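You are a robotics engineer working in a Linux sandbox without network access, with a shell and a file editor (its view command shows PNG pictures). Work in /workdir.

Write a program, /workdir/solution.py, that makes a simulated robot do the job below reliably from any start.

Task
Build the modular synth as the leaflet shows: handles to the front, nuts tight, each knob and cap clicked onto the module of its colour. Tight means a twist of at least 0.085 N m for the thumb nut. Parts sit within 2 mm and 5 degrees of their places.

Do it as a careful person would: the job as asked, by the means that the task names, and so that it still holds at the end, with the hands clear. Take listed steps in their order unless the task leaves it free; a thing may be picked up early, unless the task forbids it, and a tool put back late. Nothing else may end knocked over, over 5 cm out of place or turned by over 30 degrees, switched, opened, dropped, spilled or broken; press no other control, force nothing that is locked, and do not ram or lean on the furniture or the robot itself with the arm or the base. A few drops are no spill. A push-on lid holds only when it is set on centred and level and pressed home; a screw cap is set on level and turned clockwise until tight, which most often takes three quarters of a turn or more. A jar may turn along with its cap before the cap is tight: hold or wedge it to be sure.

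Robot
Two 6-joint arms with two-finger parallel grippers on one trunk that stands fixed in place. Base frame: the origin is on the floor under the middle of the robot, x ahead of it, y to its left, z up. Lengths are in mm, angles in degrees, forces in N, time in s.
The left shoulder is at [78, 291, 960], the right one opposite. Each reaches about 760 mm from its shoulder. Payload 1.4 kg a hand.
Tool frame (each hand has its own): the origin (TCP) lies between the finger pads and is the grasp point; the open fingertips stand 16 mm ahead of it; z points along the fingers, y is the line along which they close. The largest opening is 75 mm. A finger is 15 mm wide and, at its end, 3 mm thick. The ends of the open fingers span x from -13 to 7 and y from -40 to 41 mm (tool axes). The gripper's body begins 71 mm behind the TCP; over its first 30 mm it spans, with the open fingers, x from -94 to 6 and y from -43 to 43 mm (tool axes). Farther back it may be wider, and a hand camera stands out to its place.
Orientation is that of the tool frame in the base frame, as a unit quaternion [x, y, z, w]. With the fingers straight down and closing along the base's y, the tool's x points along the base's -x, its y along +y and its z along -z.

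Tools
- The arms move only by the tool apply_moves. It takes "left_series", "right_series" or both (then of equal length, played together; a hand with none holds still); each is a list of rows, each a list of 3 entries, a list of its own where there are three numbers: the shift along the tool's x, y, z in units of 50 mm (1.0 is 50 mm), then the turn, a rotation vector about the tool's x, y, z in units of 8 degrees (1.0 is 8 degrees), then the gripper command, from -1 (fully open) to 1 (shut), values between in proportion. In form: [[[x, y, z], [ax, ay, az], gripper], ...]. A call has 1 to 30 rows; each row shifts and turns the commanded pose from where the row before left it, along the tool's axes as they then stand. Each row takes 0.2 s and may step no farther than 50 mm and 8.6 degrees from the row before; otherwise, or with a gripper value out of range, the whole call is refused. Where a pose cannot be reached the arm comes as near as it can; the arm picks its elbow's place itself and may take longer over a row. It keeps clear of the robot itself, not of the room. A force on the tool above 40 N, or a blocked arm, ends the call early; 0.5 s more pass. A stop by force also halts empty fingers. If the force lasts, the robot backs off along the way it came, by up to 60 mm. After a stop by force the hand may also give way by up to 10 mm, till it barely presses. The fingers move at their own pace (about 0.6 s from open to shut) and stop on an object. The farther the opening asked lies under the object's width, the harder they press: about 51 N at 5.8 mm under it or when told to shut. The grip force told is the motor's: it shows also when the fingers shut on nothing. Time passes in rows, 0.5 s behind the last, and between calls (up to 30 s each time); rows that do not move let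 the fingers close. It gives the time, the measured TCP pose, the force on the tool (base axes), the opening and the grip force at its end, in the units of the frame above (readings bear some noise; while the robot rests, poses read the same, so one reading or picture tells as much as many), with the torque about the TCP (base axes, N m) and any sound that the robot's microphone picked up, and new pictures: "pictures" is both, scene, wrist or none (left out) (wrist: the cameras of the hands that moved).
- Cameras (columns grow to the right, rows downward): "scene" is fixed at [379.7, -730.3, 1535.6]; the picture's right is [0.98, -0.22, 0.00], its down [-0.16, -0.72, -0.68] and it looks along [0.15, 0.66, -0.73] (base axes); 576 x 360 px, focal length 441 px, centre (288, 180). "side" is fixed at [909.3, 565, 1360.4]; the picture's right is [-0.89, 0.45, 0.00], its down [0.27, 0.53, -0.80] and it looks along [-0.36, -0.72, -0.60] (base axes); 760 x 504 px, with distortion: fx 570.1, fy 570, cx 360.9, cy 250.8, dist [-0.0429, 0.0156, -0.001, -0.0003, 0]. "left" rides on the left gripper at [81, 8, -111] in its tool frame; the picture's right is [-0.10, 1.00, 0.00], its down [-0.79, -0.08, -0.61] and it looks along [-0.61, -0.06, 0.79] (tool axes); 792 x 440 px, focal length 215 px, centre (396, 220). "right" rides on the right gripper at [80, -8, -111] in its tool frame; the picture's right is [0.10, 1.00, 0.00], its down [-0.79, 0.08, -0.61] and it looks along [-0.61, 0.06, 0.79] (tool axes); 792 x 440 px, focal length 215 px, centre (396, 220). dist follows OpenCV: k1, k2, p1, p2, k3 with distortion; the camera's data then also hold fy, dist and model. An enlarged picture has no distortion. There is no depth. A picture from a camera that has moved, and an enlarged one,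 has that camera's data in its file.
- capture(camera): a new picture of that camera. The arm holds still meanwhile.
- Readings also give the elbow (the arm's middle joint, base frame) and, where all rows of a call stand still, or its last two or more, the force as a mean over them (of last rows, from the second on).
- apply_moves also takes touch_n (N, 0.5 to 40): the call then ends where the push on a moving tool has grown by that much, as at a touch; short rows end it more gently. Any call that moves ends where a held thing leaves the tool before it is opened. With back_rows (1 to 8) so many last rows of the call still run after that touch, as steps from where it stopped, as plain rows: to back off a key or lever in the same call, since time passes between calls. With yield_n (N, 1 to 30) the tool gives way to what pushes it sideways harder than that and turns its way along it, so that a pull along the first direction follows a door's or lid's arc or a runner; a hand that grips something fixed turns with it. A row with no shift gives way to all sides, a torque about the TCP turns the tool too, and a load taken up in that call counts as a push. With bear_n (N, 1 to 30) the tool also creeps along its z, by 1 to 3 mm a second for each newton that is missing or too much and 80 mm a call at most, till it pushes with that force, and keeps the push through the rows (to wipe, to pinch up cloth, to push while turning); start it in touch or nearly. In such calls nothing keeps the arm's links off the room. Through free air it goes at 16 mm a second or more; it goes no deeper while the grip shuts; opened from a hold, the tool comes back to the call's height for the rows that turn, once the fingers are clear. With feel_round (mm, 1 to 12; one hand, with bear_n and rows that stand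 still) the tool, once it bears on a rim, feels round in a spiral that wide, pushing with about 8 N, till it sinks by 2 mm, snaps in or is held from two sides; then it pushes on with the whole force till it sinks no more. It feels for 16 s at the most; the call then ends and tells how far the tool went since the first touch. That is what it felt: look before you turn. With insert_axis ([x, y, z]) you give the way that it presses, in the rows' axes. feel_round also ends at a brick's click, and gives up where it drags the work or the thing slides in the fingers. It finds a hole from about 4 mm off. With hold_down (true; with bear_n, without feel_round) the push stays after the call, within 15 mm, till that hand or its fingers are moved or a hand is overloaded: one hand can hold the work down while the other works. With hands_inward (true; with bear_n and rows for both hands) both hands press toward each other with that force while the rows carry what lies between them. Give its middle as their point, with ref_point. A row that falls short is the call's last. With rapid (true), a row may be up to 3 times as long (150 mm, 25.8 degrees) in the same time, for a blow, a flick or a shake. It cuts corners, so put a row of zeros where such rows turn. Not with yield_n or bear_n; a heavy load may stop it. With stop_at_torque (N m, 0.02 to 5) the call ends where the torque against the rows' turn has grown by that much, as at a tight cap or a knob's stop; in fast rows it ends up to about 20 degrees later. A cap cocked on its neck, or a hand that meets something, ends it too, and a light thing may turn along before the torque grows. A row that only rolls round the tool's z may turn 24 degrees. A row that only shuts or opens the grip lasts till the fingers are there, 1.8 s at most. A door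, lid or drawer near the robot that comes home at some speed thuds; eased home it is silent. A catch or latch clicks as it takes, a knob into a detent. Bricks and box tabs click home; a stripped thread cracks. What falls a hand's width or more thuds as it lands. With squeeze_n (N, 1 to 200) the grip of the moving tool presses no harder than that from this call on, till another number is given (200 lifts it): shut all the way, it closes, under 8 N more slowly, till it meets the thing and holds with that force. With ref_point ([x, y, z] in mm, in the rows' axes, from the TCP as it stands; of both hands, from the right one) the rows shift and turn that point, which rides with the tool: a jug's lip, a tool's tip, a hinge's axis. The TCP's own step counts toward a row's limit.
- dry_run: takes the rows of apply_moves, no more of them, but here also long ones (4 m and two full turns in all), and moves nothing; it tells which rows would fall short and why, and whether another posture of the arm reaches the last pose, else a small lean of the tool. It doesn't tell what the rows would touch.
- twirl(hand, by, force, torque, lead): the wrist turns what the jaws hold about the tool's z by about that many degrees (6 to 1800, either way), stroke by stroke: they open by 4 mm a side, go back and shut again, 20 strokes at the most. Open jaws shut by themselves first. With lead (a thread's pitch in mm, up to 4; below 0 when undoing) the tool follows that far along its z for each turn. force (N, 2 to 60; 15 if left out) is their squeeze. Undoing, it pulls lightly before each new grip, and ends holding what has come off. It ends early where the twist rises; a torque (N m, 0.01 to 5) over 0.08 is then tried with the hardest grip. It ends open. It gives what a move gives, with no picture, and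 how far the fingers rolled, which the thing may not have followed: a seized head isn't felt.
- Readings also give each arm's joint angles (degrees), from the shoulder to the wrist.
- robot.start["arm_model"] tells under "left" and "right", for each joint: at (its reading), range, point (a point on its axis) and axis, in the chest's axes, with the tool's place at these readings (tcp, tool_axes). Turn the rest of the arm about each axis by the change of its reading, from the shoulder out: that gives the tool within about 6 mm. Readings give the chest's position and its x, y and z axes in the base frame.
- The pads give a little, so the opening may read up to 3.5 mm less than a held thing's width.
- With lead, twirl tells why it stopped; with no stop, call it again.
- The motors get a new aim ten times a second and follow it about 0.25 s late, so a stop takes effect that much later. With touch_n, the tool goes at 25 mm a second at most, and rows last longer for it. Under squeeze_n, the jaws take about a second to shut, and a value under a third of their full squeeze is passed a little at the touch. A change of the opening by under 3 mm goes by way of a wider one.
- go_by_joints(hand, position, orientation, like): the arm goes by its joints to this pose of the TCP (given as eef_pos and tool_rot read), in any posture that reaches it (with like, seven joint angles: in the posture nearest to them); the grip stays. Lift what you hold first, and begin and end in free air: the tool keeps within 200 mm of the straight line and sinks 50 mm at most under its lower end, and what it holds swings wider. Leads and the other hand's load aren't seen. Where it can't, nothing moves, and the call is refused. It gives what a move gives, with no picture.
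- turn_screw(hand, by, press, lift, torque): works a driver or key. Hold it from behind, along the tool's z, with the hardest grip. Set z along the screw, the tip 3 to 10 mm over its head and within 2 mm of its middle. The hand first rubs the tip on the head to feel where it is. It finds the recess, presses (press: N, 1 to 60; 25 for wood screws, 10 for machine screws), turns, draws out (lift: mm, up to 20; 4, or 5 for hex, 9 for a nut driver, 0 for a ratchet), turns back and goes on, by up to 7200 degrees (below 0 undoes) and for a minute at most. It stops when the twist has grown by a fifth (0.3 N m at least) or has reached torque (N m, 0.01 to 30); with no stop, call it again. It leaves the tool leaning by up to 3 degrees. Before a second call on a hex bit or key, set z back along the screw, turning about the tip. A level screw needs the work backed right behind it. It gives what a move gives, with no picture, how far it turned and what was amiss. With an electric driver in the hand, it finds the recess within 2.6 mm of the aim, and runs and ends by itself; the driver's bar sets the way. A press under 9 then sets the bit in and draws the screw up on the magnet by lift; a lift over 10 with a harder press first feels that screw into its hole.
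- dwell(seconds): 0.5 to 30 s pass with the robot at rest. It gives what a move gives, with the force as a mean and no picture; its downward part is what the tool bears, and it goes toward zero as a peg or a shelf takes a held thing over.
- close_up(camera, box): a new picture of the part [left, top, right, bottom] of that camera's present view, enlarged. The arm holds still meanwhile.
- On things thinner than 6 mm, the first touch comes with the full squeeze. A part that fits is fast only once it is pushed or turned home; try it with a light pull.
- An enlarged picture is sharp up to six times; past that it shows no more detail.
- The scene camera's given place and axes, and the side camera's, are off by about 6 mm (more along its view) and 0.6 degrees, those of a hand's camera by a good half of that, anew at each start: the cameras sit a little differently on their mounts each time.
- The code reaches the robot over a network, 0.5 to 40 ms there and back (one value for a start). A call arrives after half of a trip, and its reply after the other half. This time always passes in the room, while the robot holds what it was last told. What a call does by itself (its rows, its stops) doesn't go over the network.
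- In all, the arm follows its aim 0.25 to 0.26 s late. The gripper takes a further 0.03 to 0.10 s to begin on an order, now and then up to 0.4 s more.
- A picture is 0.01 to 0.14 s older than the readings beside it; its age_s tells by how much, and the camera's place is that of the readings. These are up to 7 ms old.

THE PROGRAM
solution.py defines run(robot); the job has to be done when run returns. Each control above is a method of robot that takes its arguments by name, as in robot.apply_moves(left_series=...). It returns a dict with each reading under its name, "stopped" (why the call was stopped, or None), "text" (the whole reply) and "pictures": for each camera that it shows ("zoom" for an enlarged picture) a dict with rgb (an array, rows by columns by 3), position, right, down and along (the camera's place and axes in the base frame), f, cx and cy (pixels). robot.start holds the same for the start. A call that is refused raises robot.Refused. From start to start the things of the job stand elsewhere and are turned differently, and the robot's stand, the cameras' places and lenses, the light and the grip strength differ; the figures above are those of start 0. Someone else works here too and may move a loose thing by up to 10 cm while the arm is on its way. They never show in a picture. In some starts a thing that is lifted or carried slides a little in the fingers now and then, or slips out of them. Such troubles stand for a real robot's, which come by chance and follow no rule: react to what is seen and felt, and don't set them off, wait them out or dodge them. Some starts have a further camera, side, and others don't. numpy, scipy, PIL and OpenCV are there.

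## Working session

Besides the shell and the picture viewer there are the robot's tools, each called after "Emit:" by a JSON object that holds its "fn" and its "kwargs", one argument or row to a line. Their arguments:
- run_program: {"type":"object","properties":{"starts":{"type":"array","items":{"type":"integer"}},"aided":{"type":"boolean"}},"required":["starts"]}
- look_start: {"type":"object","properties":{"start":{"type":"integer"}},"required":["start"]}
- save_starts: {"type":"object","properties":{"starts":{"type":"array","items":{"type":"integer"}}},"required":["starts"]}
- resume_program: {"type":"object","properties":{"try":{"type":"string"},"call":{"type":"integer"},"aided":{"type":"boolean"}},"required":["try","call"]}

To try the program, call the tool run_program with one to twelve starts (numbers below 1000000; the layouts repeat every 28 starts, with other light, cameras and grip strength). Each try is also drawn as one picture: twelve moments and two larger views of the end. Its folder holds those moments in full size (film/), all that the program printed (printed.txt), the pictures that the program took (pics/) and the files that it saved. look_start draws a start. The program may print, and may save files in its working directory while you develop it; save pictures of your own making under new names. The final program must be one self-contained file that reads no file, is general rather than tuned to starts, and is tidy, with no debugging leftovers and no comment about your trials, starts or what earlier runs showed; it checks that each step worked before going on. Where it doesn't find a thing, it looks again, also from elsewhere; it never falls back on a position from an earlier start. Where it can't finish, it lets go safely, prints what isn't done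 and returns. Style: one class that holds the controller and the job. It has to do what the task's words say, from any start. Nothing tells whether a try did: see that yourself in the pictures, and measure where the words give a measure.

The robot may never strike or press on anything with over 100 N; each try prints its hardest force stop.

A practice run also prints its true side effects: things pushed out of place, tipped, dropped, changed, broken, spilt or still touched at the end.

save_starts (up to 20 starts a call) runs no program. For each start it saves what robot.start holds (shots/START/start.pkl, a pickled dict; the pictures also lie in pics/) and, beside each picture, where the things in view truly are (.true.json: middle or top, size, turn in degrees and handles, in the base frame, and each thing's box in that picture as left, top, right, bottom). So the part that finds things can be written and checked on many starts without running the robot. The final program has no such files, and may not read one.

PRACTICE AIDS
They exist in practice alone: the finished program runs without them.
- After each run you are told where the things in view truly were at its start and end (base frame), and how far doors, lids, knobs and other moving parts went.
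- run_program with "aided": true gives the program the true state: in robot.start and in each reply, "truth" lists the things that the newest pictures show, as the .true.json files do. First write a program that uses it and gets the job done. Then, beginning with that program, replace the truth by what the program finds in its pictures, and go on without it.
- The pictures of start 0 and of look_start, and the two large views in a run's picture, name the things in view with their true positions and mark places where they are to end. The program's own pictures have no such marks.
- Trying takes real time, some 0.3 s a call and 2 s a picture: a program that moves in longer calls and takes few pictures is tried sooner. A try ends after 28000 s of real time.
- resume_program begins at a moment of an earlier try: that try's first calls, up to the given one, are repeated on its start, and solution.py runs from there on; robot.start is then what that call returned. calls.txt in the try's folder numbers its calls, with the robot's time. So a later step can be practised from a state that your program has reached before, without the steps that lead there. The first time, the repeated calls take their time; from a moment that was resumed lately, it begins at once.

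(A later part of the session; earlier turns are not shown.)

```bash
cd /workdir && cat src/h_survey.py src/i_plan.py
```

```text
    # ------------------------------------------------------------ finding the things

    def survey(self, least=0, near=None):
        """Looks from one lookout after another till all things are found, and charts the free room."""
        tour = [(arm, self.station(arm, *lookout)) for first in range(0, len(LOOKOUTS), 2)
                for arm in self.arms[::-1 if first % 4 == 0 else 1] for lookout in LOOKOUTS[first:first + 2]]
        if near is not None:
            tour.sort(key=lambda stop: norm(stop[1][:3, 3] - near))
        for count, (arm, station) in enumerate(tour):
            if count >= least and len(self.known()) == len(self.kit) and self.best_look_at_wall:
                break
            arm.opening = 3
            self.travel(arm, station)
            self.look_around(arm, thorough=near is not None or count >= 6)
        self.chart_room()

    def look_around(self, arm, thorough):
        """Checks the things in view and seeks the missing ones; if thorough, also as they may lie after a fall."""
        view = self.wide_view(arm)
        for thing in sorted(self.known(), key=lambda thing: norm(self.seen_from(arm, thing)[:3, 3])):
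            if thing.parent is self.table and not thing.kind.small and self.in_sight(arm, thing):
                if not self.follow(arm, thing):
                    thing.parent = self.lost
        for thing in self.kit[::-1]:
            if not thing.kind.small and self.missing(thing):
                found = any(self.recognise_large(arm, thing, pose) for pose in self.likely_poses(arm, view, thing, 0))
                if thorough and not found and thing is not self.case:
                    any(self.recognise_askew(arm, thing, pose)
                        for height in (15, 45) for pose in self.likely_poses(arm, view, thing, height))
        if self.placed(self.case) and not self.mounted(self.case):
            self.read_lettering(arm)

        for layer, height in enumerate(LAYERS):
            shades, seen = self.from_above(arm, view, height)
            self.seen_free[layer] |= seen & tinted(shades, "wood")
            if not height:
                self.wood_votes += seen * np.where(tinted(shades, "wood"), 1, -1)
        for spot in self.spots_on_table(arm, view) + (self.spots_on_synth(arm, view) if thorough else []):
            self.recognise_small(arm, spot, view.wood, thorough)

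    def wide_view(self, arm):
        """A whole picture, with the part that the hand leaves open and the colour of the table's wood."""
        view = view_of(self.robot.capture(camera=arm.hand)["pictures"][arm.hand])
        rays = np.dstack([(np.dstack(np.meshgrid(*map(np.arange, view.size))) - view.centre) / view.f,
                          np.ones(view.size[::-1])])
        view.open = unblocked(400 * rays.reshape(-1, 3), self.hand_blockers(arm, 2)).reshape(rays.shape[:2])
        view.wood = 0.0
        shades, seen = self.from_above(arm, view, 0)
        red, green, blue = np.moveaxis(shades, -1, 0)
        view.wood = np.median(shades[seen & (abs(GRID[..., 0] - 520) < 110) & (red > green + 0.1) & (green > blue + 0.1)], 0)
        return view

    def spots_on_table(self, arm, view):
        shades, seen = self.from_above(arm, view, 9)
        halo = disc(30) - np.pad(disc(22), 4)
        on_wood = cv2.filter2D((seen & tinted(shades, "wood")).astype(np.float32), -1, halo / halo.sum()) > 0.45
        return spots_in(shades, seen & on_wood & self.around_camera(arm, 330) & ~grown(self.covered(), 4))

    def spots_on_synth(self, arm, view):
        """The seat of the step at hand, and what else stands out on the panels."""
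        shades, seen = self.from_above(arm, view, RAIL_TOP + PANEL + 9)
        panels = seen & self.around_camera(arm, 200) & (self.heights_of(self.known()) > self.table.local[2, 3] + RAIL_TOP)
        seats = [(self.where(step.host) @ step.seat)[:3, 3] * [1, 1, 0] for step in self.steps if not step.done][:1]
        return [spot + (RAIL_TOP + PANEL + 2) * UP for spot in seats + spots_in(shades, panels) if chart_at(panels, spot)]

    def around_camera(self, arm, radius):
        return norm(GRID[..., :2] - self.where(arm.camera)[:2, 3], axis=2) < radius

    def from_above(self, arm, view, height):
        """The shades in which a view shows the cells at a height, and which cells it shows."""
        points = carry(inv(self.where(arm.camera)) @ up(self.where(self.table), height), GRID)
        places = pixels(view, points)
        seen = in_view(view, points) & (sample(view.open.astype(np.float32), places) > 0.99)
        return np.log(sample(view.rgb, places).astype(np.float32) + 12) - view.wood, seen

    def in_sight(self, arm, thing):
        points = carry(self.seen_from(arm, thing), thing.kind.cloud)
        shown = in_view(arm.lens, points) & unblocked(points, self.hand_blockers(arm, 2))
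        return shown.mean() > 0.7 and norm(points.mean(0)) < 560

    def covered(self, but=None):
        return self.heights_of(self.known(but)) > self.table.local[2, 3] + 1.2

    def likely_poses(self, arm, view, thing, height):
        """Where patches of colour suggest that a thing stands, by its own face or those of the large parts on it."""
        for marker, local in [(part, part.local) for part in self.mounted(thing)[:3][::-1]] + [(thing, np.eye(4))]:
            shades, seen = self.from_above(arm, view, height + local[2, 3] + marker.kind.face[2])
            for pose in patches_in(np.where(seen, tinted(shades, marker.kind.tint), 0.4), *marker.kind.face[:2]):
                turn = 180 * (abs(wrap(yaw_of(pose) - yaw_of(thing.local @ local))) > 90)
                yield pose @ level(z=height, yaw=turn) @ inv(level(*local[:2, 3], 0, yaw_of(local)))

    def recognise_large(self, arm, thing, pose):
        """Checks a close-up for the thing at about this pose, and for a module either way round."""
        fits, before = [], (thing.parent, thing.local)
        for turn in (0, 180) if "module" in thing.name else (0,):
            self.attach(thing, self.table, pose @ level(yaw=turn), ANYWHERE)
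            if self.in_sight(arm, thing):
                fits.append((thing.local, self.match(arm, thing, most=(thing.shape.size / 5, 4))))
        fits.sort(key=lambda pair: -pair[1].share)
        shares = [fit.share for _, fit in fits] + [0]
        if fits and fits[0][1].good and shares[0] > shares[1] + 0.08:
            self.attach(thing, self.table, fits[0][0], ANYWHERE)
            self.believe(arm, thing, fits[0][1])
        else:
            self.attach(thing, *before, np.zeros(6))
        return self.placed(thing)

    def recognise_askew(self, arm, thing, pose):
        """Checks a close-up for a large part that lies on other things, near a pose but at any tilt."""
        before = thing.parent, thing.local
        self.attach(thing, self.table, pose, np.full(6, 30))
        if self.in_sight(arm, thing):
            guess, _, spread = self.expect(arm, thing)
            view, blockers = self.close_up(arm, carry(guess, thing.shape.corners), 35), self.blockers(arm, [thing])
            found = locate_askew(view, thing.shape, guess, inv(spread), blockers[:3], blockers)
            self.attach(thing, self.table, inv(self.seen_from(arm, self.table)) @ found, np.full(6, 2.5))
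            fit = self.match(arm, thing)
            if fit.good and fit.share > 0.7 and fit.seen > 200:
                self.attach(thing, self.table, inv(self.seen_from(arm, self.table)) @ fit.pose, np.full(6, 8))
                self.believe(arm, thing, fit)
                return True
        self.attach(thing, *before, np.zeros(6))
        return False

    def read_lettering(self, arm):
        """Turns the case's frame round if need be: of its two long walls only the front one bears lettering."""
        for turn in (0, 180):
            wall = self.seen_from(arm, self.case) @ level(yaw=turn)
            points = carry(wall, LETTERING)
            sharpness = arm.lens.f * wall[:3, 0] @ points[0] / norm(points[0]) ** 2
            shown = in_view(arm.lens, points) & unblocked(points, self.blockers(arm, [self.case]))
            if sharpness > max(0.12, self.best_look_at_wall) and shown.all():
                self.best_look_at_wall = sharpness
                view = self.close_up(arm, points, 4)
                dark, bright = np.percentile(sample(view.smooth, pixels(view, points)[None]).mean(-1), [15, 90])
                if (bright + 12 > 1.5 * (dark + 12)) != (turn == 0):
                    self.attach(self.case, self.table, self.case.local @ level(yaw=180), [2, 2, 0.2, 0.1, 0.1, 1])
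                    self.measure(arm, self.case)
                return

    def recognise_small(self, arm, spot, wood, thorough):
        """Checks a close-up of a spot for each small part that is still missing; if thorough, in any posture."""
        missing = {thing.name: thing for thing in self.kit if thing.kind.small and self.missing(thing)}
        ground = self.seen_from(arm, self.table) @ frame(spot)
        others = [(thing.shape, self.seen_from(arm, thing), 3 * thing.kind.small) for thing in self.known()]
        if not missing or not unblocked(carry(ground, [(13 if spot[2] else 9) * UP]), others).all():
            return
        view = self.close_up(arm, carry(ground, [9 * UP]), 25)
        shades = np.log(view.smooth + 12)
        around = sample(shades, pixels(view, carry(ground, np.c_[ring(0, 0, 32, 90), np.zeros(90)]))[None])
        shades -= wood if spot[2] else np.median(around, 1)
        fits = []
        for thing in missing.values():
            kinds = [kind for kind in [KINDS[thing.name], *TIPPED[thing.name] * thorough]
                     if tint_share(view, shades, kind, ground) > 0.15]
            for kind, yaw in [(kind, yaw) for kind in kinds for yaw in range(0, 360 // len(kind.spins), 90)]:
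                self.suppose(thing, kind, level(*spot, yaw))
                fit = self.match(arm, thing, [view], most=(9, 0 if kind.round else 45))
                fit.thing, fit.kind = thing, kind
                if (fit.good and fit.share > (0.84 if spot[2] else 0.72) and tint_share(view, shades, kind, fit.pose) > 0.45
                        and unblocked(carry(fit.pose, top_rim(kind)), others).mean() > 0.6):
                    fits.append(fit)
            thing.parent = None
        best = max(fits, key=lambda fit: fit.share, default=None)
        if best and all(fit.share < best.share - 0.03 or same_posture(fit, best) for fit in fits):
            pose = inv(self.seen_from(arm, self.table)) @ best.pose
            self.suppose(best.thing, best.kind, level(*pose[:2, 3], spot[2], yaw_of(pose)))
            self.believe(arm, best.thing, best)

    def suppose(self, thing, kind, pose):
        """Takes a small part to lie in a posture somewhere near a pose, on the table or higher up on the synth."""
        thing.kind, thing.shape = kind, kind.shape
        self.attach(thing, self.table, pose, ANYWHERE)
        if pose[2, 3]:
            self.hand_over(thing, self.case, ANYWHERE + 2 * LOOSE)

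    def chart_room(self):
        """Charts the table's top, its bare part, and how high what else stands on it may be."""
        self.top = behind_edge(np.sign(self.wood_votes))
        self.seen_free[0] |= grown(self.covered(), 8)
        self.bare = self.top & ~without_specks(~self.seen_free[0], 2)
        heights = np.append(LAYERS, 220)[np.cumprod(~self.seen_free, 0).sum(0)] * ~self.bare * ~grown(~self.top, 6)
        self.clutter = (self.table.local[2, 3] + without_specks(heights, 4)).astype(np.float32)

    # ------------------------------------------------------------ planning

    def heights_of(self, things):
        """The heights of the table, of some things on it and of the robot's trunk."""
        heights = TRUNK + np.float32(self.table.local[2, 3])
        solids = [solid for thing in things for solid in moved(thing.shape.solids, self.where(thing))]
        for solid in sorted(solids, key=lambda solid: solid.corners[:, 2].max()):
            fill(heights, solid.corners, solid.corners[:, 2].max())
        return heights

    def terrain(self, but=None):
        return self.heights_of(thing for thing in self.kit if thing.parent and thing is not but)

    def strain(self, arm, tools):
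        """How badly tool poses suit fine work: a stretched arm and a leaning hand steer poorly."""
        strain = ((np.degrees(np.arccos(np.clip(-tools[..., 2, 2], -1, 1))) - 11) / 12) ** 2
        for height in (45, 0):
            angles = self.angles_for(arm, up(tools.reshape(-1, 4, 4), height)).reshape(*strain.shape, 6)
            strain = np.where(((angles > LOWEST_JOINTS + 2) & (angles < HIGHEST_JOINTS - 2)).all(-1), strain, np.inf)
        return strain + (np.maximum(60 - angles[..., 2], 0) / 9) ** 2 + (angles[..., 5] / 130) ** 2

    def crowding(self, tools, strain, width, terrain):
        """Adds to the strain of tool poses for what the open hand comes close to."""
        cloud, reached = hand_cloud(round(width + SPARE)), np.isfinite(strain)
        tips = cloud[cloud[:, 2] > -50]
        roomy = grown(np.maximum(terrain, self.clutter), 8)
        close = np.minimum(headroom(roomy, tools[reached], tips), headroom(roomy, tools[reached], cloud[cloud[:, 2] <= -50]) - 12)
        costs = strain.copy()
        costs[reached] += np.where(headroom(terrain, tools[reached], cloud) < -1.5, np.inf, np.clip(-close / 5, 0, 12))
        return costs

    def grip_costs(self, thing, poses, care, terrain=None):
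        """The cost of holding a thing at poses, by pose, spin of the thing, arm and grip."""
        tools = poses[:, None, None] @ thing.kind.spins[:, None] @ np.array([grip.pose for grip in thing.kind.grips])
        widths = np.array([grip.width for grip in thing.kind.grips])
        costs = [care * self.strain(arm, tools) for arm in self.arms]
        if terrain is not None:
            for cost, width in product(costs, set(widths)):
                cost[..., widths == width] = self.crowding(tools[:, :, widths == width], cost[..., widths == width], width, terrain)
        return np.stack(costs, 2)

    def free_rests(self, thing, taken):
        """Poses at which a thing could stand on the bare table, clear of the cells that are taken."""
        free = self.bare & ~grown(~self.top, 12) & ~taken
        room = CELL * cv2.distanceTransform(free.astype(np.uint8), cv2.DIST_L2, 5)
        places = GRID[::6, ::6][((room > 18) & (GRID[..., 0] < 650) & (abs(GRID[..., 1]) < 420))[::6, ::6]]
        turns = [level(yaw=yaw) for yaw in range(0, 360 // len(thing.kind.spins), 15)]
        rests = np.tile(turns, (len(places), 1, 1))
        rests[:, :3, 3] = np.repeat(places, len(turns), 0) + self.table.local[:3, 3]
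        rests = rests[chart_at(room, carry(rests, thing.kind.cloud[thing.kind.cloud[:, 2] < 1])).min(1) > 10]
        return self.chance.permutation(rests)[:40000 // len(thing.kind.grips) // len(thing.kind.spins)]

    def righting_rests(self, thing):
        """Poses from which a tipped part, when let go, settles a quarter turn nearer to upright."""
        rests = (self.free_rests(thing, grown(self.covered(but=thing), 15))[:, None] @ thing.kind.spins).reshape(-1, 4, 4)
        return self.chance.permutation(rests)[:200] @ thing.kind.righting

    def plan(self, thing, seat, regrip=REGRIP, direct=True):
        """The next leg of the cheapest way to a seat: its cost, arm and grip, and a rest if it ends on the table.

        For a part that has tipped over, the way ends where it is given a quarter turn towards upright.
        """
        terrain = self.terrain(but=thing)
        taking = self.grip_costs(thing, self.where(thing)[None], 0.3, terrain)[0]
        goals = seat[None] if thing.kind.righting is None else self.righting_rests(thing)
        care = 1.0 if thing.kind.small else 1.4
        fitting = self.grip_costs(thing, goals, care, terrain if direct else None).min((0, 1), initial=np.inf)
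        costs, rests = (taking + fitting + (0 if direct else np.inf))[None], [None]
        if costs.min() > regrip + 1:
            poses = self.free_rests(thing, self.lane | self.covered(but=thing))
            terrain = np.maximum(terrain, self.lane * np.float32(self.table.local[2, 3] + RAIL_TOP))
            detours = sum(norm((poses - end)[:, :2, 3], axis=1) for end in (self.where(thing), seat)) / 1000
            resting, onward = self.grip_costs(thing, poses, 0.3, terrain).min(1) + detours[:, None, None], fitting
            for _ in range(3):
                by_rest = resting + regrip + (resting + onward).min((1, 2), keepdims=True)
                onward = np.minimum(fitting, by_rest.min(0, initial=np.inf))
            costs, rests = np.concatenate([costs, taking + by_rest[:, None]]), [None, *poses]
        rest, spin, arm, grip = np.unravel_index(costs.argmin(), costs.shape)
        grip = thing.kind.grips[grip]
        return Record(cost=costs.min(), thing=thing, arm=self.arms[arm], rest=rests[rest],
                      grip=Record(pose=thing.kind.spins[spin] @ grip.pose, width=grip.width))

    def best_of(self, arm, poses):
        """Of poses for the held thing, in any of its spins, the one that suits the arm best, if any does."""
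        poses = (poses[:, None] @ arm.held.kind.spins).reshape(-1, 4, 4)
        tools = poses @ inv(arm.held.local)
        costs = self.crowding(up(tools, 3), self.strain(arm, tools), self.width(arm) - 8, self.terrain(but=arm.held))
        insist(np.isfinite(costs).any(), f"the {arm.held.name} can't be brought to its place as it is held")
        return poses[costs.argmin()]

    def lane_to(self, place):
        corners = np.vstack([carry(pose, self.case.shape.corners) for pose in (self.where(self.case), place)])
        return grown(footprint(corners), 8) | grown(footprint(carry(place, self.case.shape.corners)), 22)

    def standing_in(self, cells):
        return [thing for thing in self.known(self.case) if thing.parent is self.table
                and cells[footprint(carry(self.where(thing), thing.shape.corners))].any()]

    def seat_in_case(self, step):
        return step.seat if step.host is self.case else self.step_for(step.host).seat @ step.seat

    def step_for(self, thing):
        return next(step for step in self.steps if step.name == thing.name)

    def plan_case(self):
        """Where the case is best worked on, for as little clearing as can be, and how to slide it there."""
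        now = self.where(self.case)
        places = np.array([frame((x, y, now[2, 3]), now[:3, :3]) for x in range(390, 600, 8) for y in range(-200, 201, 20)])
        footing = ~grown(~self.top, 8) & ~without_specks(self.top & ~self.bare, 10)
        places = np.array([now, *places[chart_at(footing, carry(places, self.case.kind.cloud)).all(1)]])
        costs = np.zeros(len(places))
        for step in self.steps:
            if not step.done:
                fitting = self.grip_costs(self.named(step.name)[0], places @ self.seat_in_case(step), 1.0).min((1, 3))
                costs += np.minimum(fitting, fitting.min(1, keepdims=True) + REGRIP).mean(1).clip(0, 100)
        plans = [Record(cost=costs[0] - REGRIP, place=now, arm=None)]
        for index in 1 + np.argsort(costs[1:])[:0 if len(self.mounted(self.case)) > 1 else 40]:
            sliding = self.grip_costs(self.case, np.array([now, places[index]]), 0.3).sum(0)[0]
            arm, grip = np.unravel_index(sliding.argmin(), sliding.shape)
            clearing = sum(REGRIP * (1 if thing.kind.small else 2) for thing in self.standing_in(self.lane_to(places[index])))
            plans.append(Record(cost=costs[index] + sliding.min() + clearing, place=places[index], arm=self.arms[arm],
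                                grip=self.case.kind.grips[grip]))
        return min(plans, key=lambda plan: plan.cost)

    def plan_strokes(self, nut):
        """The arm and the run of grips, each one spin further clockwise, with which to turn a nut."""
        costs = self.grip_costs(nut, self.where(nut)[None], 1.0, self.terrain(but=nut))[0]
        worst = np.maximum.accumulate([np.roll(costs, -k, 0) for k in range(11)])[2:]
        worst += 40 / np.arange(2, 11).reshape(-1, 1, 1, 1)
        insist(np.isfinite(worst).any(), "no hand can turn the nut where it is")
        length, first, arm, grip = np.unravel_index(worst.argmin(), worst.shape)
        return self.arms[arm], np.roll(nut.kind.spins, -first, 0)[:length + 3] @ nut.kind.grips[grip].pose
```

```bash
cd /workdir && cat src/d_vision.py src/e_arm.py src/f_maps.py
```

```text
# ---------------------------------------------------------------- outlines in pictures

def view_of(picture):
    return Record(rgb=picture["rgb"], smooth=cv2.GaussianBlur(picture["rgb"].astype(np.float32), (0, 0), 0.7),
                  f=picture["f"], centre=np.array([picture["cx"], picture["cy"]]) - 0.5,
                  size=np.array(picture["rgb"].shape[1::-1]))


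def pixels(view, points):
    """Where points of the camera's frame show, as column and row of the picture's array."""
    return points[..., :2] / np.maximum(points[..., 2:], 1.0) * view.f + view.centre


def in_view(view, points, border=3):
    places = pixels(view, points)
    return (points[..., 2] > 20) & (places > border).all(-1) & (places < view.size - 1 - border).all(-1)


def unblocked(points, blockers):
    """Which points of the camera's frame lie behind none of the blockers, each (shape, pose, margin)."""
    free = np.ones(len(points), bool)
    for shape, pose, margin in blockers:
        free[free] = ~hidden(shape, inv(pose)[:3, 3], carry(inv(pose), points[free]), margin)
    return free


def sample(image, places):
    places = places.astype(np.float32)
    return cv2.remap(image, places[..., 0], places[..., 1], cv2.INTER_LINEAR, borderMode=cv2.BORDER_REPLICATE)


def likeness(rgb, paint):
    """A measure that is higher on the paint than on what is usually next to it."""
    r, g, b = np.moveaxis(np.log(rgb + 12.0), -1, 0)
    if paint == "red":
        return 1.3 * r - 1.8 * g + 0.5 * b
    if paint == "blue":
        return b - r
    if paint == "yellow":
        return 1.3 * g - b
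    if paint == "green":
        return g - r
    if paint == "white":
        return b
    return (r + g + b) / (-3 if paint == "dark" else 3)


def outline(view, shape, pose, blockers):
    """The visible points of a shape's outline at a pose in the camera's frame, with inward normals."""
    eye = inv(pose)[:3, 3]
    facing = np.einsum("nij,nj->ni", shape.faces, eye - shape.points) > 0
    index = np.flatnonzero(facing.any(1) & (shape.sharp | ~facing.all(1)))
    index = index[in_view(view, carry(pose, shape.points[index]))]
    index = index[~hidden(shape, eye, shape.points[index], -0.05)]
    index = index[unblocked(carry(pose, shape.points[index]), blockers)]
    points = shape.points[index]
    places = pixels(view, carry(pose, points))
    ways = (pixels(view, carry(pose, points + 0.01 * shape.steps[index])) - places) / 0.01
    lengths = norm(ways, axis=1) + 1e-9
    normals = ways[:, ::-1] * [1, -1] / lengths[:, None]
    inward = pixels(view, carry(pose, points - 0.01 * shape.faces[index].sum(1))) - places
    normals *= np.where((normals * inward).sum(1) < 0, -1, 1)[:, None]
    return Record(points=points, places=places, normals=normals, weights=np.minimum(lengths / 4, 1.5),
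                  paints=np.where(facing[index].all(1), "any", shape.paints[index]))


def edge_strengths(image, line, reach):
    """For each outline point, how much each offset along its normal looks like its edge."""
    offsets = np.arange(-reach - 2, reach + 3)
    places = line.places[:, None] + offsets[:, None] * line.normals[:, None]
    along = (line.normals[:, ::-1] * [1, -1])[:, None]
    colours = sum(sample(image, places + k * along) for k in (-1.2, 0, 1.2)) / 3
    steps = norm(colours[:, 3:-1] - colours[:, 1:-3], axis=2)
    strength = steps / (steps + 6 + 0.12 * colours[:, 2:-2].mean(2))
    for paint in set(line.paints) - {"any"}:
        chosen = line.paints == paint
        measure = likeness(colours[chosen], paint)
        full = 0.25 if paint in ("red", "blue", "yellow", "green") else 0.08
        strength[chosen] *= np.clip((measure[:, 4:] - measure[:, :-4]) / full, 0, 1)
    return steps, strength


def edge_candidates(image, line, reach):
    """The offsets, to a fraction of a pixel, and the scores of the edges near each outline point."""
    steps, strength = edge_strengths(image, line, reach + 1)
    before, here, after = steps[:, :-2], steps[:, 1:-1], steps[:, 2:]
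    fraction = np.clip((after - before) / (2 * np.maximum(2 * here - before - after, 1e-6)), -0.5, 0.5)
    scores = np.where((here >= before) & (here > after), strength[:, 1:-1], 0.0)
    return np.arange(-reach, reach + 1) + fraction, np.where(scores > 0.25, scores, 0.0)


def misses(view, line, pose):
    """How far the pose has taken each outline point along its normal, and that by each nudge."""
    arms = line.points @ pose[:3, :3].T
    points = arms + pose[:3, 3]
    depth = points[:, 2:]
    push = view.f / depth * np.c_[line.normals, -(line.normals * points[:, :2] / depth).sum(1)]
    gone = ((pixels(view, points) - line.places) * line.normals).sum(1)
    return gone, np.c_[push, np.radians(np.cross(arms, push))]


def refine(views, shape, pose, guess, trust, blockers=(), widths=(8, 4, 2, 1)):
    """Pulls a pose onto the edges in views from one camera place; trust weighs the gap from guess."""
    fit = Record(pose=pose, share=0.0, seen=0.0, trust=trust, marks=[])
    for width in widths:
        lines = [(view, outline(view, shape, fit.pose, blockers)) for view in views]
        found = [(view, line, *edge_candidates(view.smooth, line, int(2.5 * width) + 1))
                 for view, line in lines if len(line.points)]
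        if not found:
            return fit
        for sigma in width * np.array([1.0, 0.8, 0.65]):
            fit.trust, pull, fit.marks = trust.copy(), trust @ gap(guess, fit.pose), []
            for view, line, offsets, scores in found:
                gone, slopes = misses(view, line, fit.pose)
                apart = offsets - gone[:, None]
                votes = scores ** 2 * np.exp(-0.5 * (apart / (1.5 * sigma)) ** 2)
                best = np.arange(len(gone)), votes.argmax(1)
                weights = votes[best] * line.weights / (2 * max(sigma, 1.0))
                fit.trust += slopes.T @ (slopes * weights[:, None])
                pull += slopes.T @ (weights * apart[best])
                close = abs(apart[best]) < np.maximum(1.3, 0.3 * norm(slopes[:, :3], axis=1))
                fit.marks.append((view, line, offsets[best], (scores[best] > 0) & close))
            fit.pose = nudged(fit.pose, np.linalg.solve(fit.trust, pull))
    return scored(fit)


def scored(fit, ignored=()):
    """Notes how much of a fit's outline lies on edges, leaving out some paints."""
    weights = [(line.weights * ~np.isin(line.paints, ignored), hit) for _, line, _, hit in fit.marks]
    fit.seen = sum(weight[hit].sum() for weight, hit in weights)
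    fit.share = fit.seen / (3 + sum(weight.sum() for weight, _ in weights))
    return fit


def likely_shifts(view, shape, pose, reach, blockers=(), count=3):
    """The best slides of the outline over a shrunken picture, up to reach mm, as (score, pose, pixel size)."""
    line = outline(view, shape, pose, blockers)
    if len(line.points) < 8:
        return []
    middle = carry(pose, line.points).mean(0)
    span = reach * view.f / middle[2]
    shrink = max(float(np.clip(min(span / 12, np.ptp(line.places, axis=0).max() / 24), 1, 4)), span / 70)
    small = cv2.GaussianBlur(cv2.resize(view.smooth, None, fx=1 / shrink, fy=1 / shrink,
                                        interpolation=cv2.INTER_AREA), (0, 0), 0.8)
    steps = np.arange(-int(span / shrink) - 1, int(span / shrink) + 2)
    shifts = np.stack(np.meshgrid(steps, steps), -1).reshape(-1, 2)
    total = np.cumsum(line.weights)
    chosen = np.unique(np.searchsorted(total, np.linspace(0, total[-1], 160, endpoint=False)))
    scores = np.zeros(len(shifts))
    for paint in set(line.paints[chosen]):
        index = chosen[line.paints[chosen] == paint]
        measure = likeness(small, paint)
        places = ((line.places[index] + 0.5) / shrink - 0.5)[:, None] + shifts
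        rise = sample(measure, places + line.normals[index, None]) - sample(measure, places - line.normals[index, None])
        rise = abs(rise) if paint == "any" else np.maximum(rise, 0)
        scores += (rise / (rise + 0.15)).sum(0) / len(chosen)
    grid = scores.reshape(len(steps), -1)
    peaks = np.flatnonzero((grid >= cv2.dilate(grid, np.ones((5, 5)))).ravel())
    return [(scores[k], nudged(pose, np.r_[shifts[k] * shrink * middle[2] / view.f, 0, 0, 0, 0]), shrink)
            for k in peaks[np.argsort(-scores[peaks])[:count]]]


def locate(views, shape, guess, trust, reach, yaws, blockers):
    """The best fit of a shape within reach mm of a guess; the first view is the widest."""
    starts = [start for yaw in yaws for start in likely_shifts(views[0], shape, guess @ level(yaw=yaw), reach, blockers)]
    starts = sorted(starts, key=lambda start: -start[0])[:3 + len(yaws) // 8]
    fits = [refine(views[:1], shape, pose, guess, trust, blockers, (3 * size + 2, 1.5 * size + 1, 2, 1.3))
            for score, pose, size in starts if score > 0.7 * starts[0][0]]
    fits = [refine(views, shape, best_fit(fits).pose, guess, trust, blockers, (3, 1.5, 1))] if fits else []
    if not fits or fits[0].share < 0.88:
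        fits.append(refine(views, shape, guess, guess, trust, blockers, (8, 5, 3, 1.5, 1)))
    return best_fit(fits)


def locate_askew(view, shape, guess, trust, hand, blockers):
    """The likeliest pose of a plate-like shape near a guess, at any tilt and either way round."""
    plate, fits = shape_of(shape.solids[:1], 2), []
    middle = frame(plate.corners.mean(0))
    for tilt in product((0, -30, 30), (0, -22, 22), (0,)):
        start = guess @ middle @ frame(axes=rot(tilt)) @ inv(middle)
        rough = refine([view], plate, start, start, trust, hand, (24, 16, 10, 6, 3)).pose
        fits += [refine([view], shape, pose, pose, trust, blockers, (5, 2, 1)) for pose in (rough, rough @ level(yaw=180))]
    return best_fit(fits).pose


def best_fit(fits):
    return max(fits, key=lambda fit: fit.share * np.sqrt(fit.seen))


# ---------------------------------------------------------------- the arm and the hand

SIDE = dict(left=1, right=-1)
ARM_FOOT = np.array([60.0, 300.0, 0.0])
SHOULDER, UPPER_ARM, FOREARM, FOREARM_KINK, WRIST_LINK = 20.0, 264.0, 252.24, 13.76, 74.0
WRIST = np.array([-44.0, 0.0, -166.3])
FINGERS_DOWN = rot((0, 180, 0))
LOWEST_JOINTS = np.array([-140, -80, 24, -80, -75, -112])
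HIGHEST_JOINTS = np.array([140, 112, 165, 83, 75, 112])
STIFFNESS = np.array([7.9, 8.4, 7.0, 0.26, 0.26, 0.17])  # N m for each degree that a joint trails its aim
PLAY = np.array([0.12, 0, 0, 0, 0.05, 0.03])  # between a motor and its link
DEAD_BAND = np.array([0.07, 0.3, 0.27, 0.7, 0.5, 0.6]) + PLAY  # by which friction keeps a link behind its aim
WOBBLE = np.array([0.9, 0.9, 0.9, 0.22, 0.22, 0.22])  # the tool's error that no joint offset explains
TOUCH = 4.5  # the least upward force that friction doesn't explain

FINGER = np.array([[6.9, 0, 13.7], [7.2, 2.75, 14.3], [-1, 1.8, 16], [-3.3, 0, 13.7],
                   [9.3, 0.25, -6.7], [7.5, 7.65, -13.7], [-14.6, 3.1, -8.2], [-11.9, 0, 5.1],
                   [5.5, 1.3, -45.1], [7.5, 20.65, -44.8], [-40, 6, -45], [-43.6, 0, -41.8],
                   [6, 2, -72], [6, 30, -72], [-80, 30, -72], [-80, 2, -72]])
FINGERS = {side: shape_of([convex(FINGER[k:k + 8] * [1, side, 1], "dark" if k < 8 else None) for k in (0, 4, 8)])
           for side in (1, -1)}
PALM = shape_of([box(-94, 7, -45, 45, -105, -70), box(-82, -6, -38, 38, -270, -105)])
CAMERA_HOUSING = box(66, 98, -26, 26, -135, -100)
SPARE = 18  # by how much the fingers open wider than what they are to take


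def finger_solids(opening):
    return [solid for side, finger in FINGERS.items() for solid in moved(finger.solids, level(y=side * opening / 2))]


@cache
def hand_cloud(opening):
    """Points spread through the hand, and along its camera's sight of what lies between the fingers."""
    sight = np.linspace([[1, -6, 6], [1, 6, 6]], [[81, -8, -111], [81, 8, -111]], 20).reshape(-1, 3)
    return np.vstack([cloud_of(finger_solids(opening), 5), cloud_of([*PALM.solids, CAMERA_HOUSING], 16), sight])


def joints_of(poses, straightest=FOREARM_KINK):
    """Swing, shoulder, elbow, pitch, yaw and roll for tool poses; the tool falls short where the elbow is straightest."""
    wrist = poses[..., :3, 3] + poses[..., :3, :3] @ WRIST
    swing = np.arctan2(wrist[..., 1], wrist[..., 0])
    rest = Rotation.from_rotvec(-swing[..., None] * UP).as_matrix() @ poses[..., :3, :3] @ FINGERS_DOWN
    pitch = np.arctan2(rest[..., 0, 2], rest[..., 2, 2])
    yaw = -np.arcsin(np.clip(rest[..., 1, 2], -1, 1))
    roll = np.arctan2(rest[..., 1, 0], rest[..., 1, 1])
    out = np.hypot(wrist[..., 0], wrist[..., 1]) - SHOULDER + WRIST_LINK * np.sin(pitch)
    high = wrist[..., 2] + WRIST_LINK * np.cos(pitch)
    bend = np.arccos(np.clip((out ** 2 + high ** 2 - UPPER_ARM ** 2 - FOREARM ** 2) / (2 * UPPER_ARM * FOREARM), -1, 1))
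    bend = np.maximum(bend, np.radians(straightest - FOREARM_KINK))
    shoulder = np.arctan2(out, high) - np.arctan2(FOREARM * np.sin(bend), UPPER_ARM + FOREARM * np.cos(bend))
    elbow = bend + np.radians(FOREARM_KINK)
    return np.degrees(np.stack([swing, shoulder, elbow, np.pi + pitch - shoulder - elbow, yaw, roll], -1))


def links_of(joints):
    """A point and the axis of each joint, and the tool's pose."""
    steps = (((0, 0, 0), 2), ((SHOULDER, 0, 0), 1), ((0, 0, UPPER_ARM), 1), ((0, 0, FOREARM), 1),
             ((0, 0, -WRIST_LINK), 0), ((0, 0, 0), 2))
    pose, points, axes = np.eye(4), [], []
    for (offset, axis), angle in zip(steps, joints + np.array([0, 0, -FOREARM_KINK, FOREARM_KINK - 180, 0, 0])):
        pose = pose @ frame(offset, rot(angle * np.eye(3)[axis]))
        points.append(pose[:3, 3])
        axes.append(pose[:3, axis])
    return np.array(points), np.array(axes), pose @ frame(axes=FINGERS_DOWN) @ frame(-WRIST)


def rows_for(start, end, rapid):
    """In how many rows the joints may go from start to end; a nearly straight arm sags if it's bent fast."""
    step = gap(links_of(end)[2], links_of(start)[2])
    stretch = np.ptp(1 / np.sin(np.radians(np.maximum([start[2], end[2]], 20) - FOREARM_KINK) / 2))
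    return int(max(norm(step[:3]) / 45, norm(step[3:]) / (20 if rapid else 8.2), stretch / 0.25)) + 1


def lead_to_press(joints):
    """How far the motors' aims must lead the joints for each newton that the tool is to press down with."""
    points, axes, tool = links_of(joints)
    return np.cross(axes, tool[:3, 3] - points) @ -UP / 1000 / STIFFNESS


# ---------------------------------------------------------------- maps of the table

CELL = 2.0
CORNER = np.array([100.0, -640.0])
GRID = np.stack(np.meshgrid(CORNER[0] + CELL * np.arange(390), CORNER[1] + CELL * np.arange(640), 0.0,
                            indexing="ij"), -1)[:, :, 0]
LAYERS = (0, 15, 30, 50, 75, 110, 160)
TRUNK = np.where(GRID[..., 0] < 180, 250.0, 0.0).astype(np.float32)  # the room that the robot itself takes


def disc(radius):
    steps = CELL * np.arange(-int(radius / CELL), int(radius / CELL) + 1)
    return (np.hypot(steps, steps[:, None]) <= radius).astype(np.uint8)


def grown(chart, radius):
    return cv2.dilate(chart.astype(np.float32), disc(radius)).astype(chart.dtype)


def without_specks(chart, radius):
    return cv2.morphologyEx(chart.astype(np.float32), cv2.MORPH_OPEN, disc(radius)).astype(chart.dtype)


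def fill(chart, points, value):
    """Sets the cells under the convex hull of some points."""
    hull = cv2.convexHull(np.round((points[:, 1::-1] - CORNER[::-1]) / CELL * 16).astype(np.int32))
    return cv2.fillConvexPoly(chart, hull, value, shift=4)


def footprint(points):
    return fill(np.zeros(GRID.shape[:2], np.uint8), points, 1) > 0


def chart_at(chart, points):
    cells = np.clip(np.rint((points[..., :2] - CORNER) / CELL), 0, np.array(chart.shape) - 1).astype(np.int32)
    return chart[cells[..., 0], cells[..., 1]]


def headroom(terrain, poses, cloud):
    """For each pose, the least height of a cloud of points over a chart of heights."""
    parts = (carry(part, cloud) for part in np.array_split(poses, len(poses) // 200 + 1))
    return np.concatenate([(points[..., 2] - chart_at(terrain, points)).min(-1) for points in parts])


def tinted(shades, tint):
    """Where shades, the logarithms of colours less those of the table's wood, show a tint."""
    red, green, blue = np.moveaxis(shades, -1, 0)
    redness, yellowness = red - green, green - blue
    return {"wood": (abs(redness) < 0.11) & (abs(yellowness + 0.06) < 0.2) & (abs(green + 0.25) < 0.6),
            "red": (redness > 0.35) & (red > -0.9),
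            "yellow": (yellowness > 0.3) & (redness < 0.15),
            "blue": (yellowness < -0.6) & (redness < -0.35),
            "green": (redness < -0.5) & (yellowness > -0.3),
            "white": (blue > 0.5) & (red > -0.05) & (redness > -0.4),
            "metal": (abs(redness + 0.15) < 0.25) & (abs(yellowness + 0.25) < 0.37),
            "dark": (red < -0.5) & (abs(redness + 0.12) < 0.42)}[tint]


def top_rim(kind):
    length, breadth, height = kind.face
    return np.c_[ring(0, 0, 0.42) * [length, breadth], np.full(32, height)]


def tint_share(view, shades, kind, pose):
    """How much of the rim of a small part's top, at a pose in the camera's frame, has its tint."""
    return tinted(sample(shades, pixels(view, carry(pose, top_rim(kind)))[None]), kind.tint).mean()


def same_posture(fit, other):
    return fit.kind is other.kind and norm(turn_of(inv(fit.pose) @ other.pose @ fit.kind.spins), axis=1).min() < 25


def peaks_of(chart, least, count):
    """The rows and columns of the highest points of a chart that stand apart."""
    chart, peaks = chart.copy(), []
    while chart.max() > least and len(peaks) < count:
        peaks.append(np.unravel_index(chart.argmax(), chart.shape))
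        chart[norm(GRID - GRID[peaks[-1]], axis=2) < 22] = least
    return peaks


def patches_in(mask, length, breadth):
    """Poses on the table at which a mask is likely to hold a rectangle of this size."""
    reach = int(np.hypot(length, breadth) / 2 / CELL) + 8
    offsets = CELL * np.stack(np.mgrid[-reach:reach + 1, -reach:reach + 1], -1)
    yaws, scores = range(-90, 90, 5), []
    for yaw in yaws:
        beyond = (abs(offsets @ level(yaw=yaw)[:2, :2]) - [length / 2, breadth / 2]).max(-1)
        core, rim = beyond < 0, abs(beyond - 7) < 5
        scores.append(cv2.filter2D(mask.astype(np.float32), -1, core / core.sum() - rim / rim.sum()))
    turns = np.argmax(scores, 0)
    return [level(*GRID[peak], yaws[turns[peak]]) for peak in peaks_of(np.max(scores, 0), 0.4, 3)]


def behind_edge(woodiness):
    """The cells behind the table's front edge: the line that has the most wood behind it and the least in front."""
    lines = []
    for slope in np.arange(-0.25, 0.25, 0.01):
        depth = GRID[..., 0] - slope * GRID[..., 1]
        sums = np.histogram(depth, 150, (180, 480), weights=woodiness)[0].cumsum()
        scores = sums[16:] - 2 * sums[8:-8] + sums[:-16]
        lines.append((scores.max(), slope, 198 + 2 * scores.argmax()))
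    _, slope, edge = max(lines)
    return GRID[..., 0] - slope * GRID[..., 1] > edge


def spots_in(shades, free):
    """Places where something of a small part's size stands out from a view from above."""
    around = cv2.medianBlur(np.clip(128 + 50 * shades, 0, 255).astype(np.uint8), 27) / 50 - 128 / 50
    red, green, blue = np.moveaxis(shades - around, -1, 0)
    contrast = np.sqrt(green ** 2 + 9 * (red - green) ** 2 + 9 * (green - blue) ** 2)
    contrast = without_specks(cv2.GaussianBlur(np.minimum(contrast, 0.8), (0, 0), 0.7), 5)
    blobs = cv2.GaussianBlur(contrast, (0, 0), 2) - cv2.GaussianBlur(contrast, (0, 0), 8)
    return [GRID[peak] for peak in peaks_of(blobs * free, 0.12, 35)]
```

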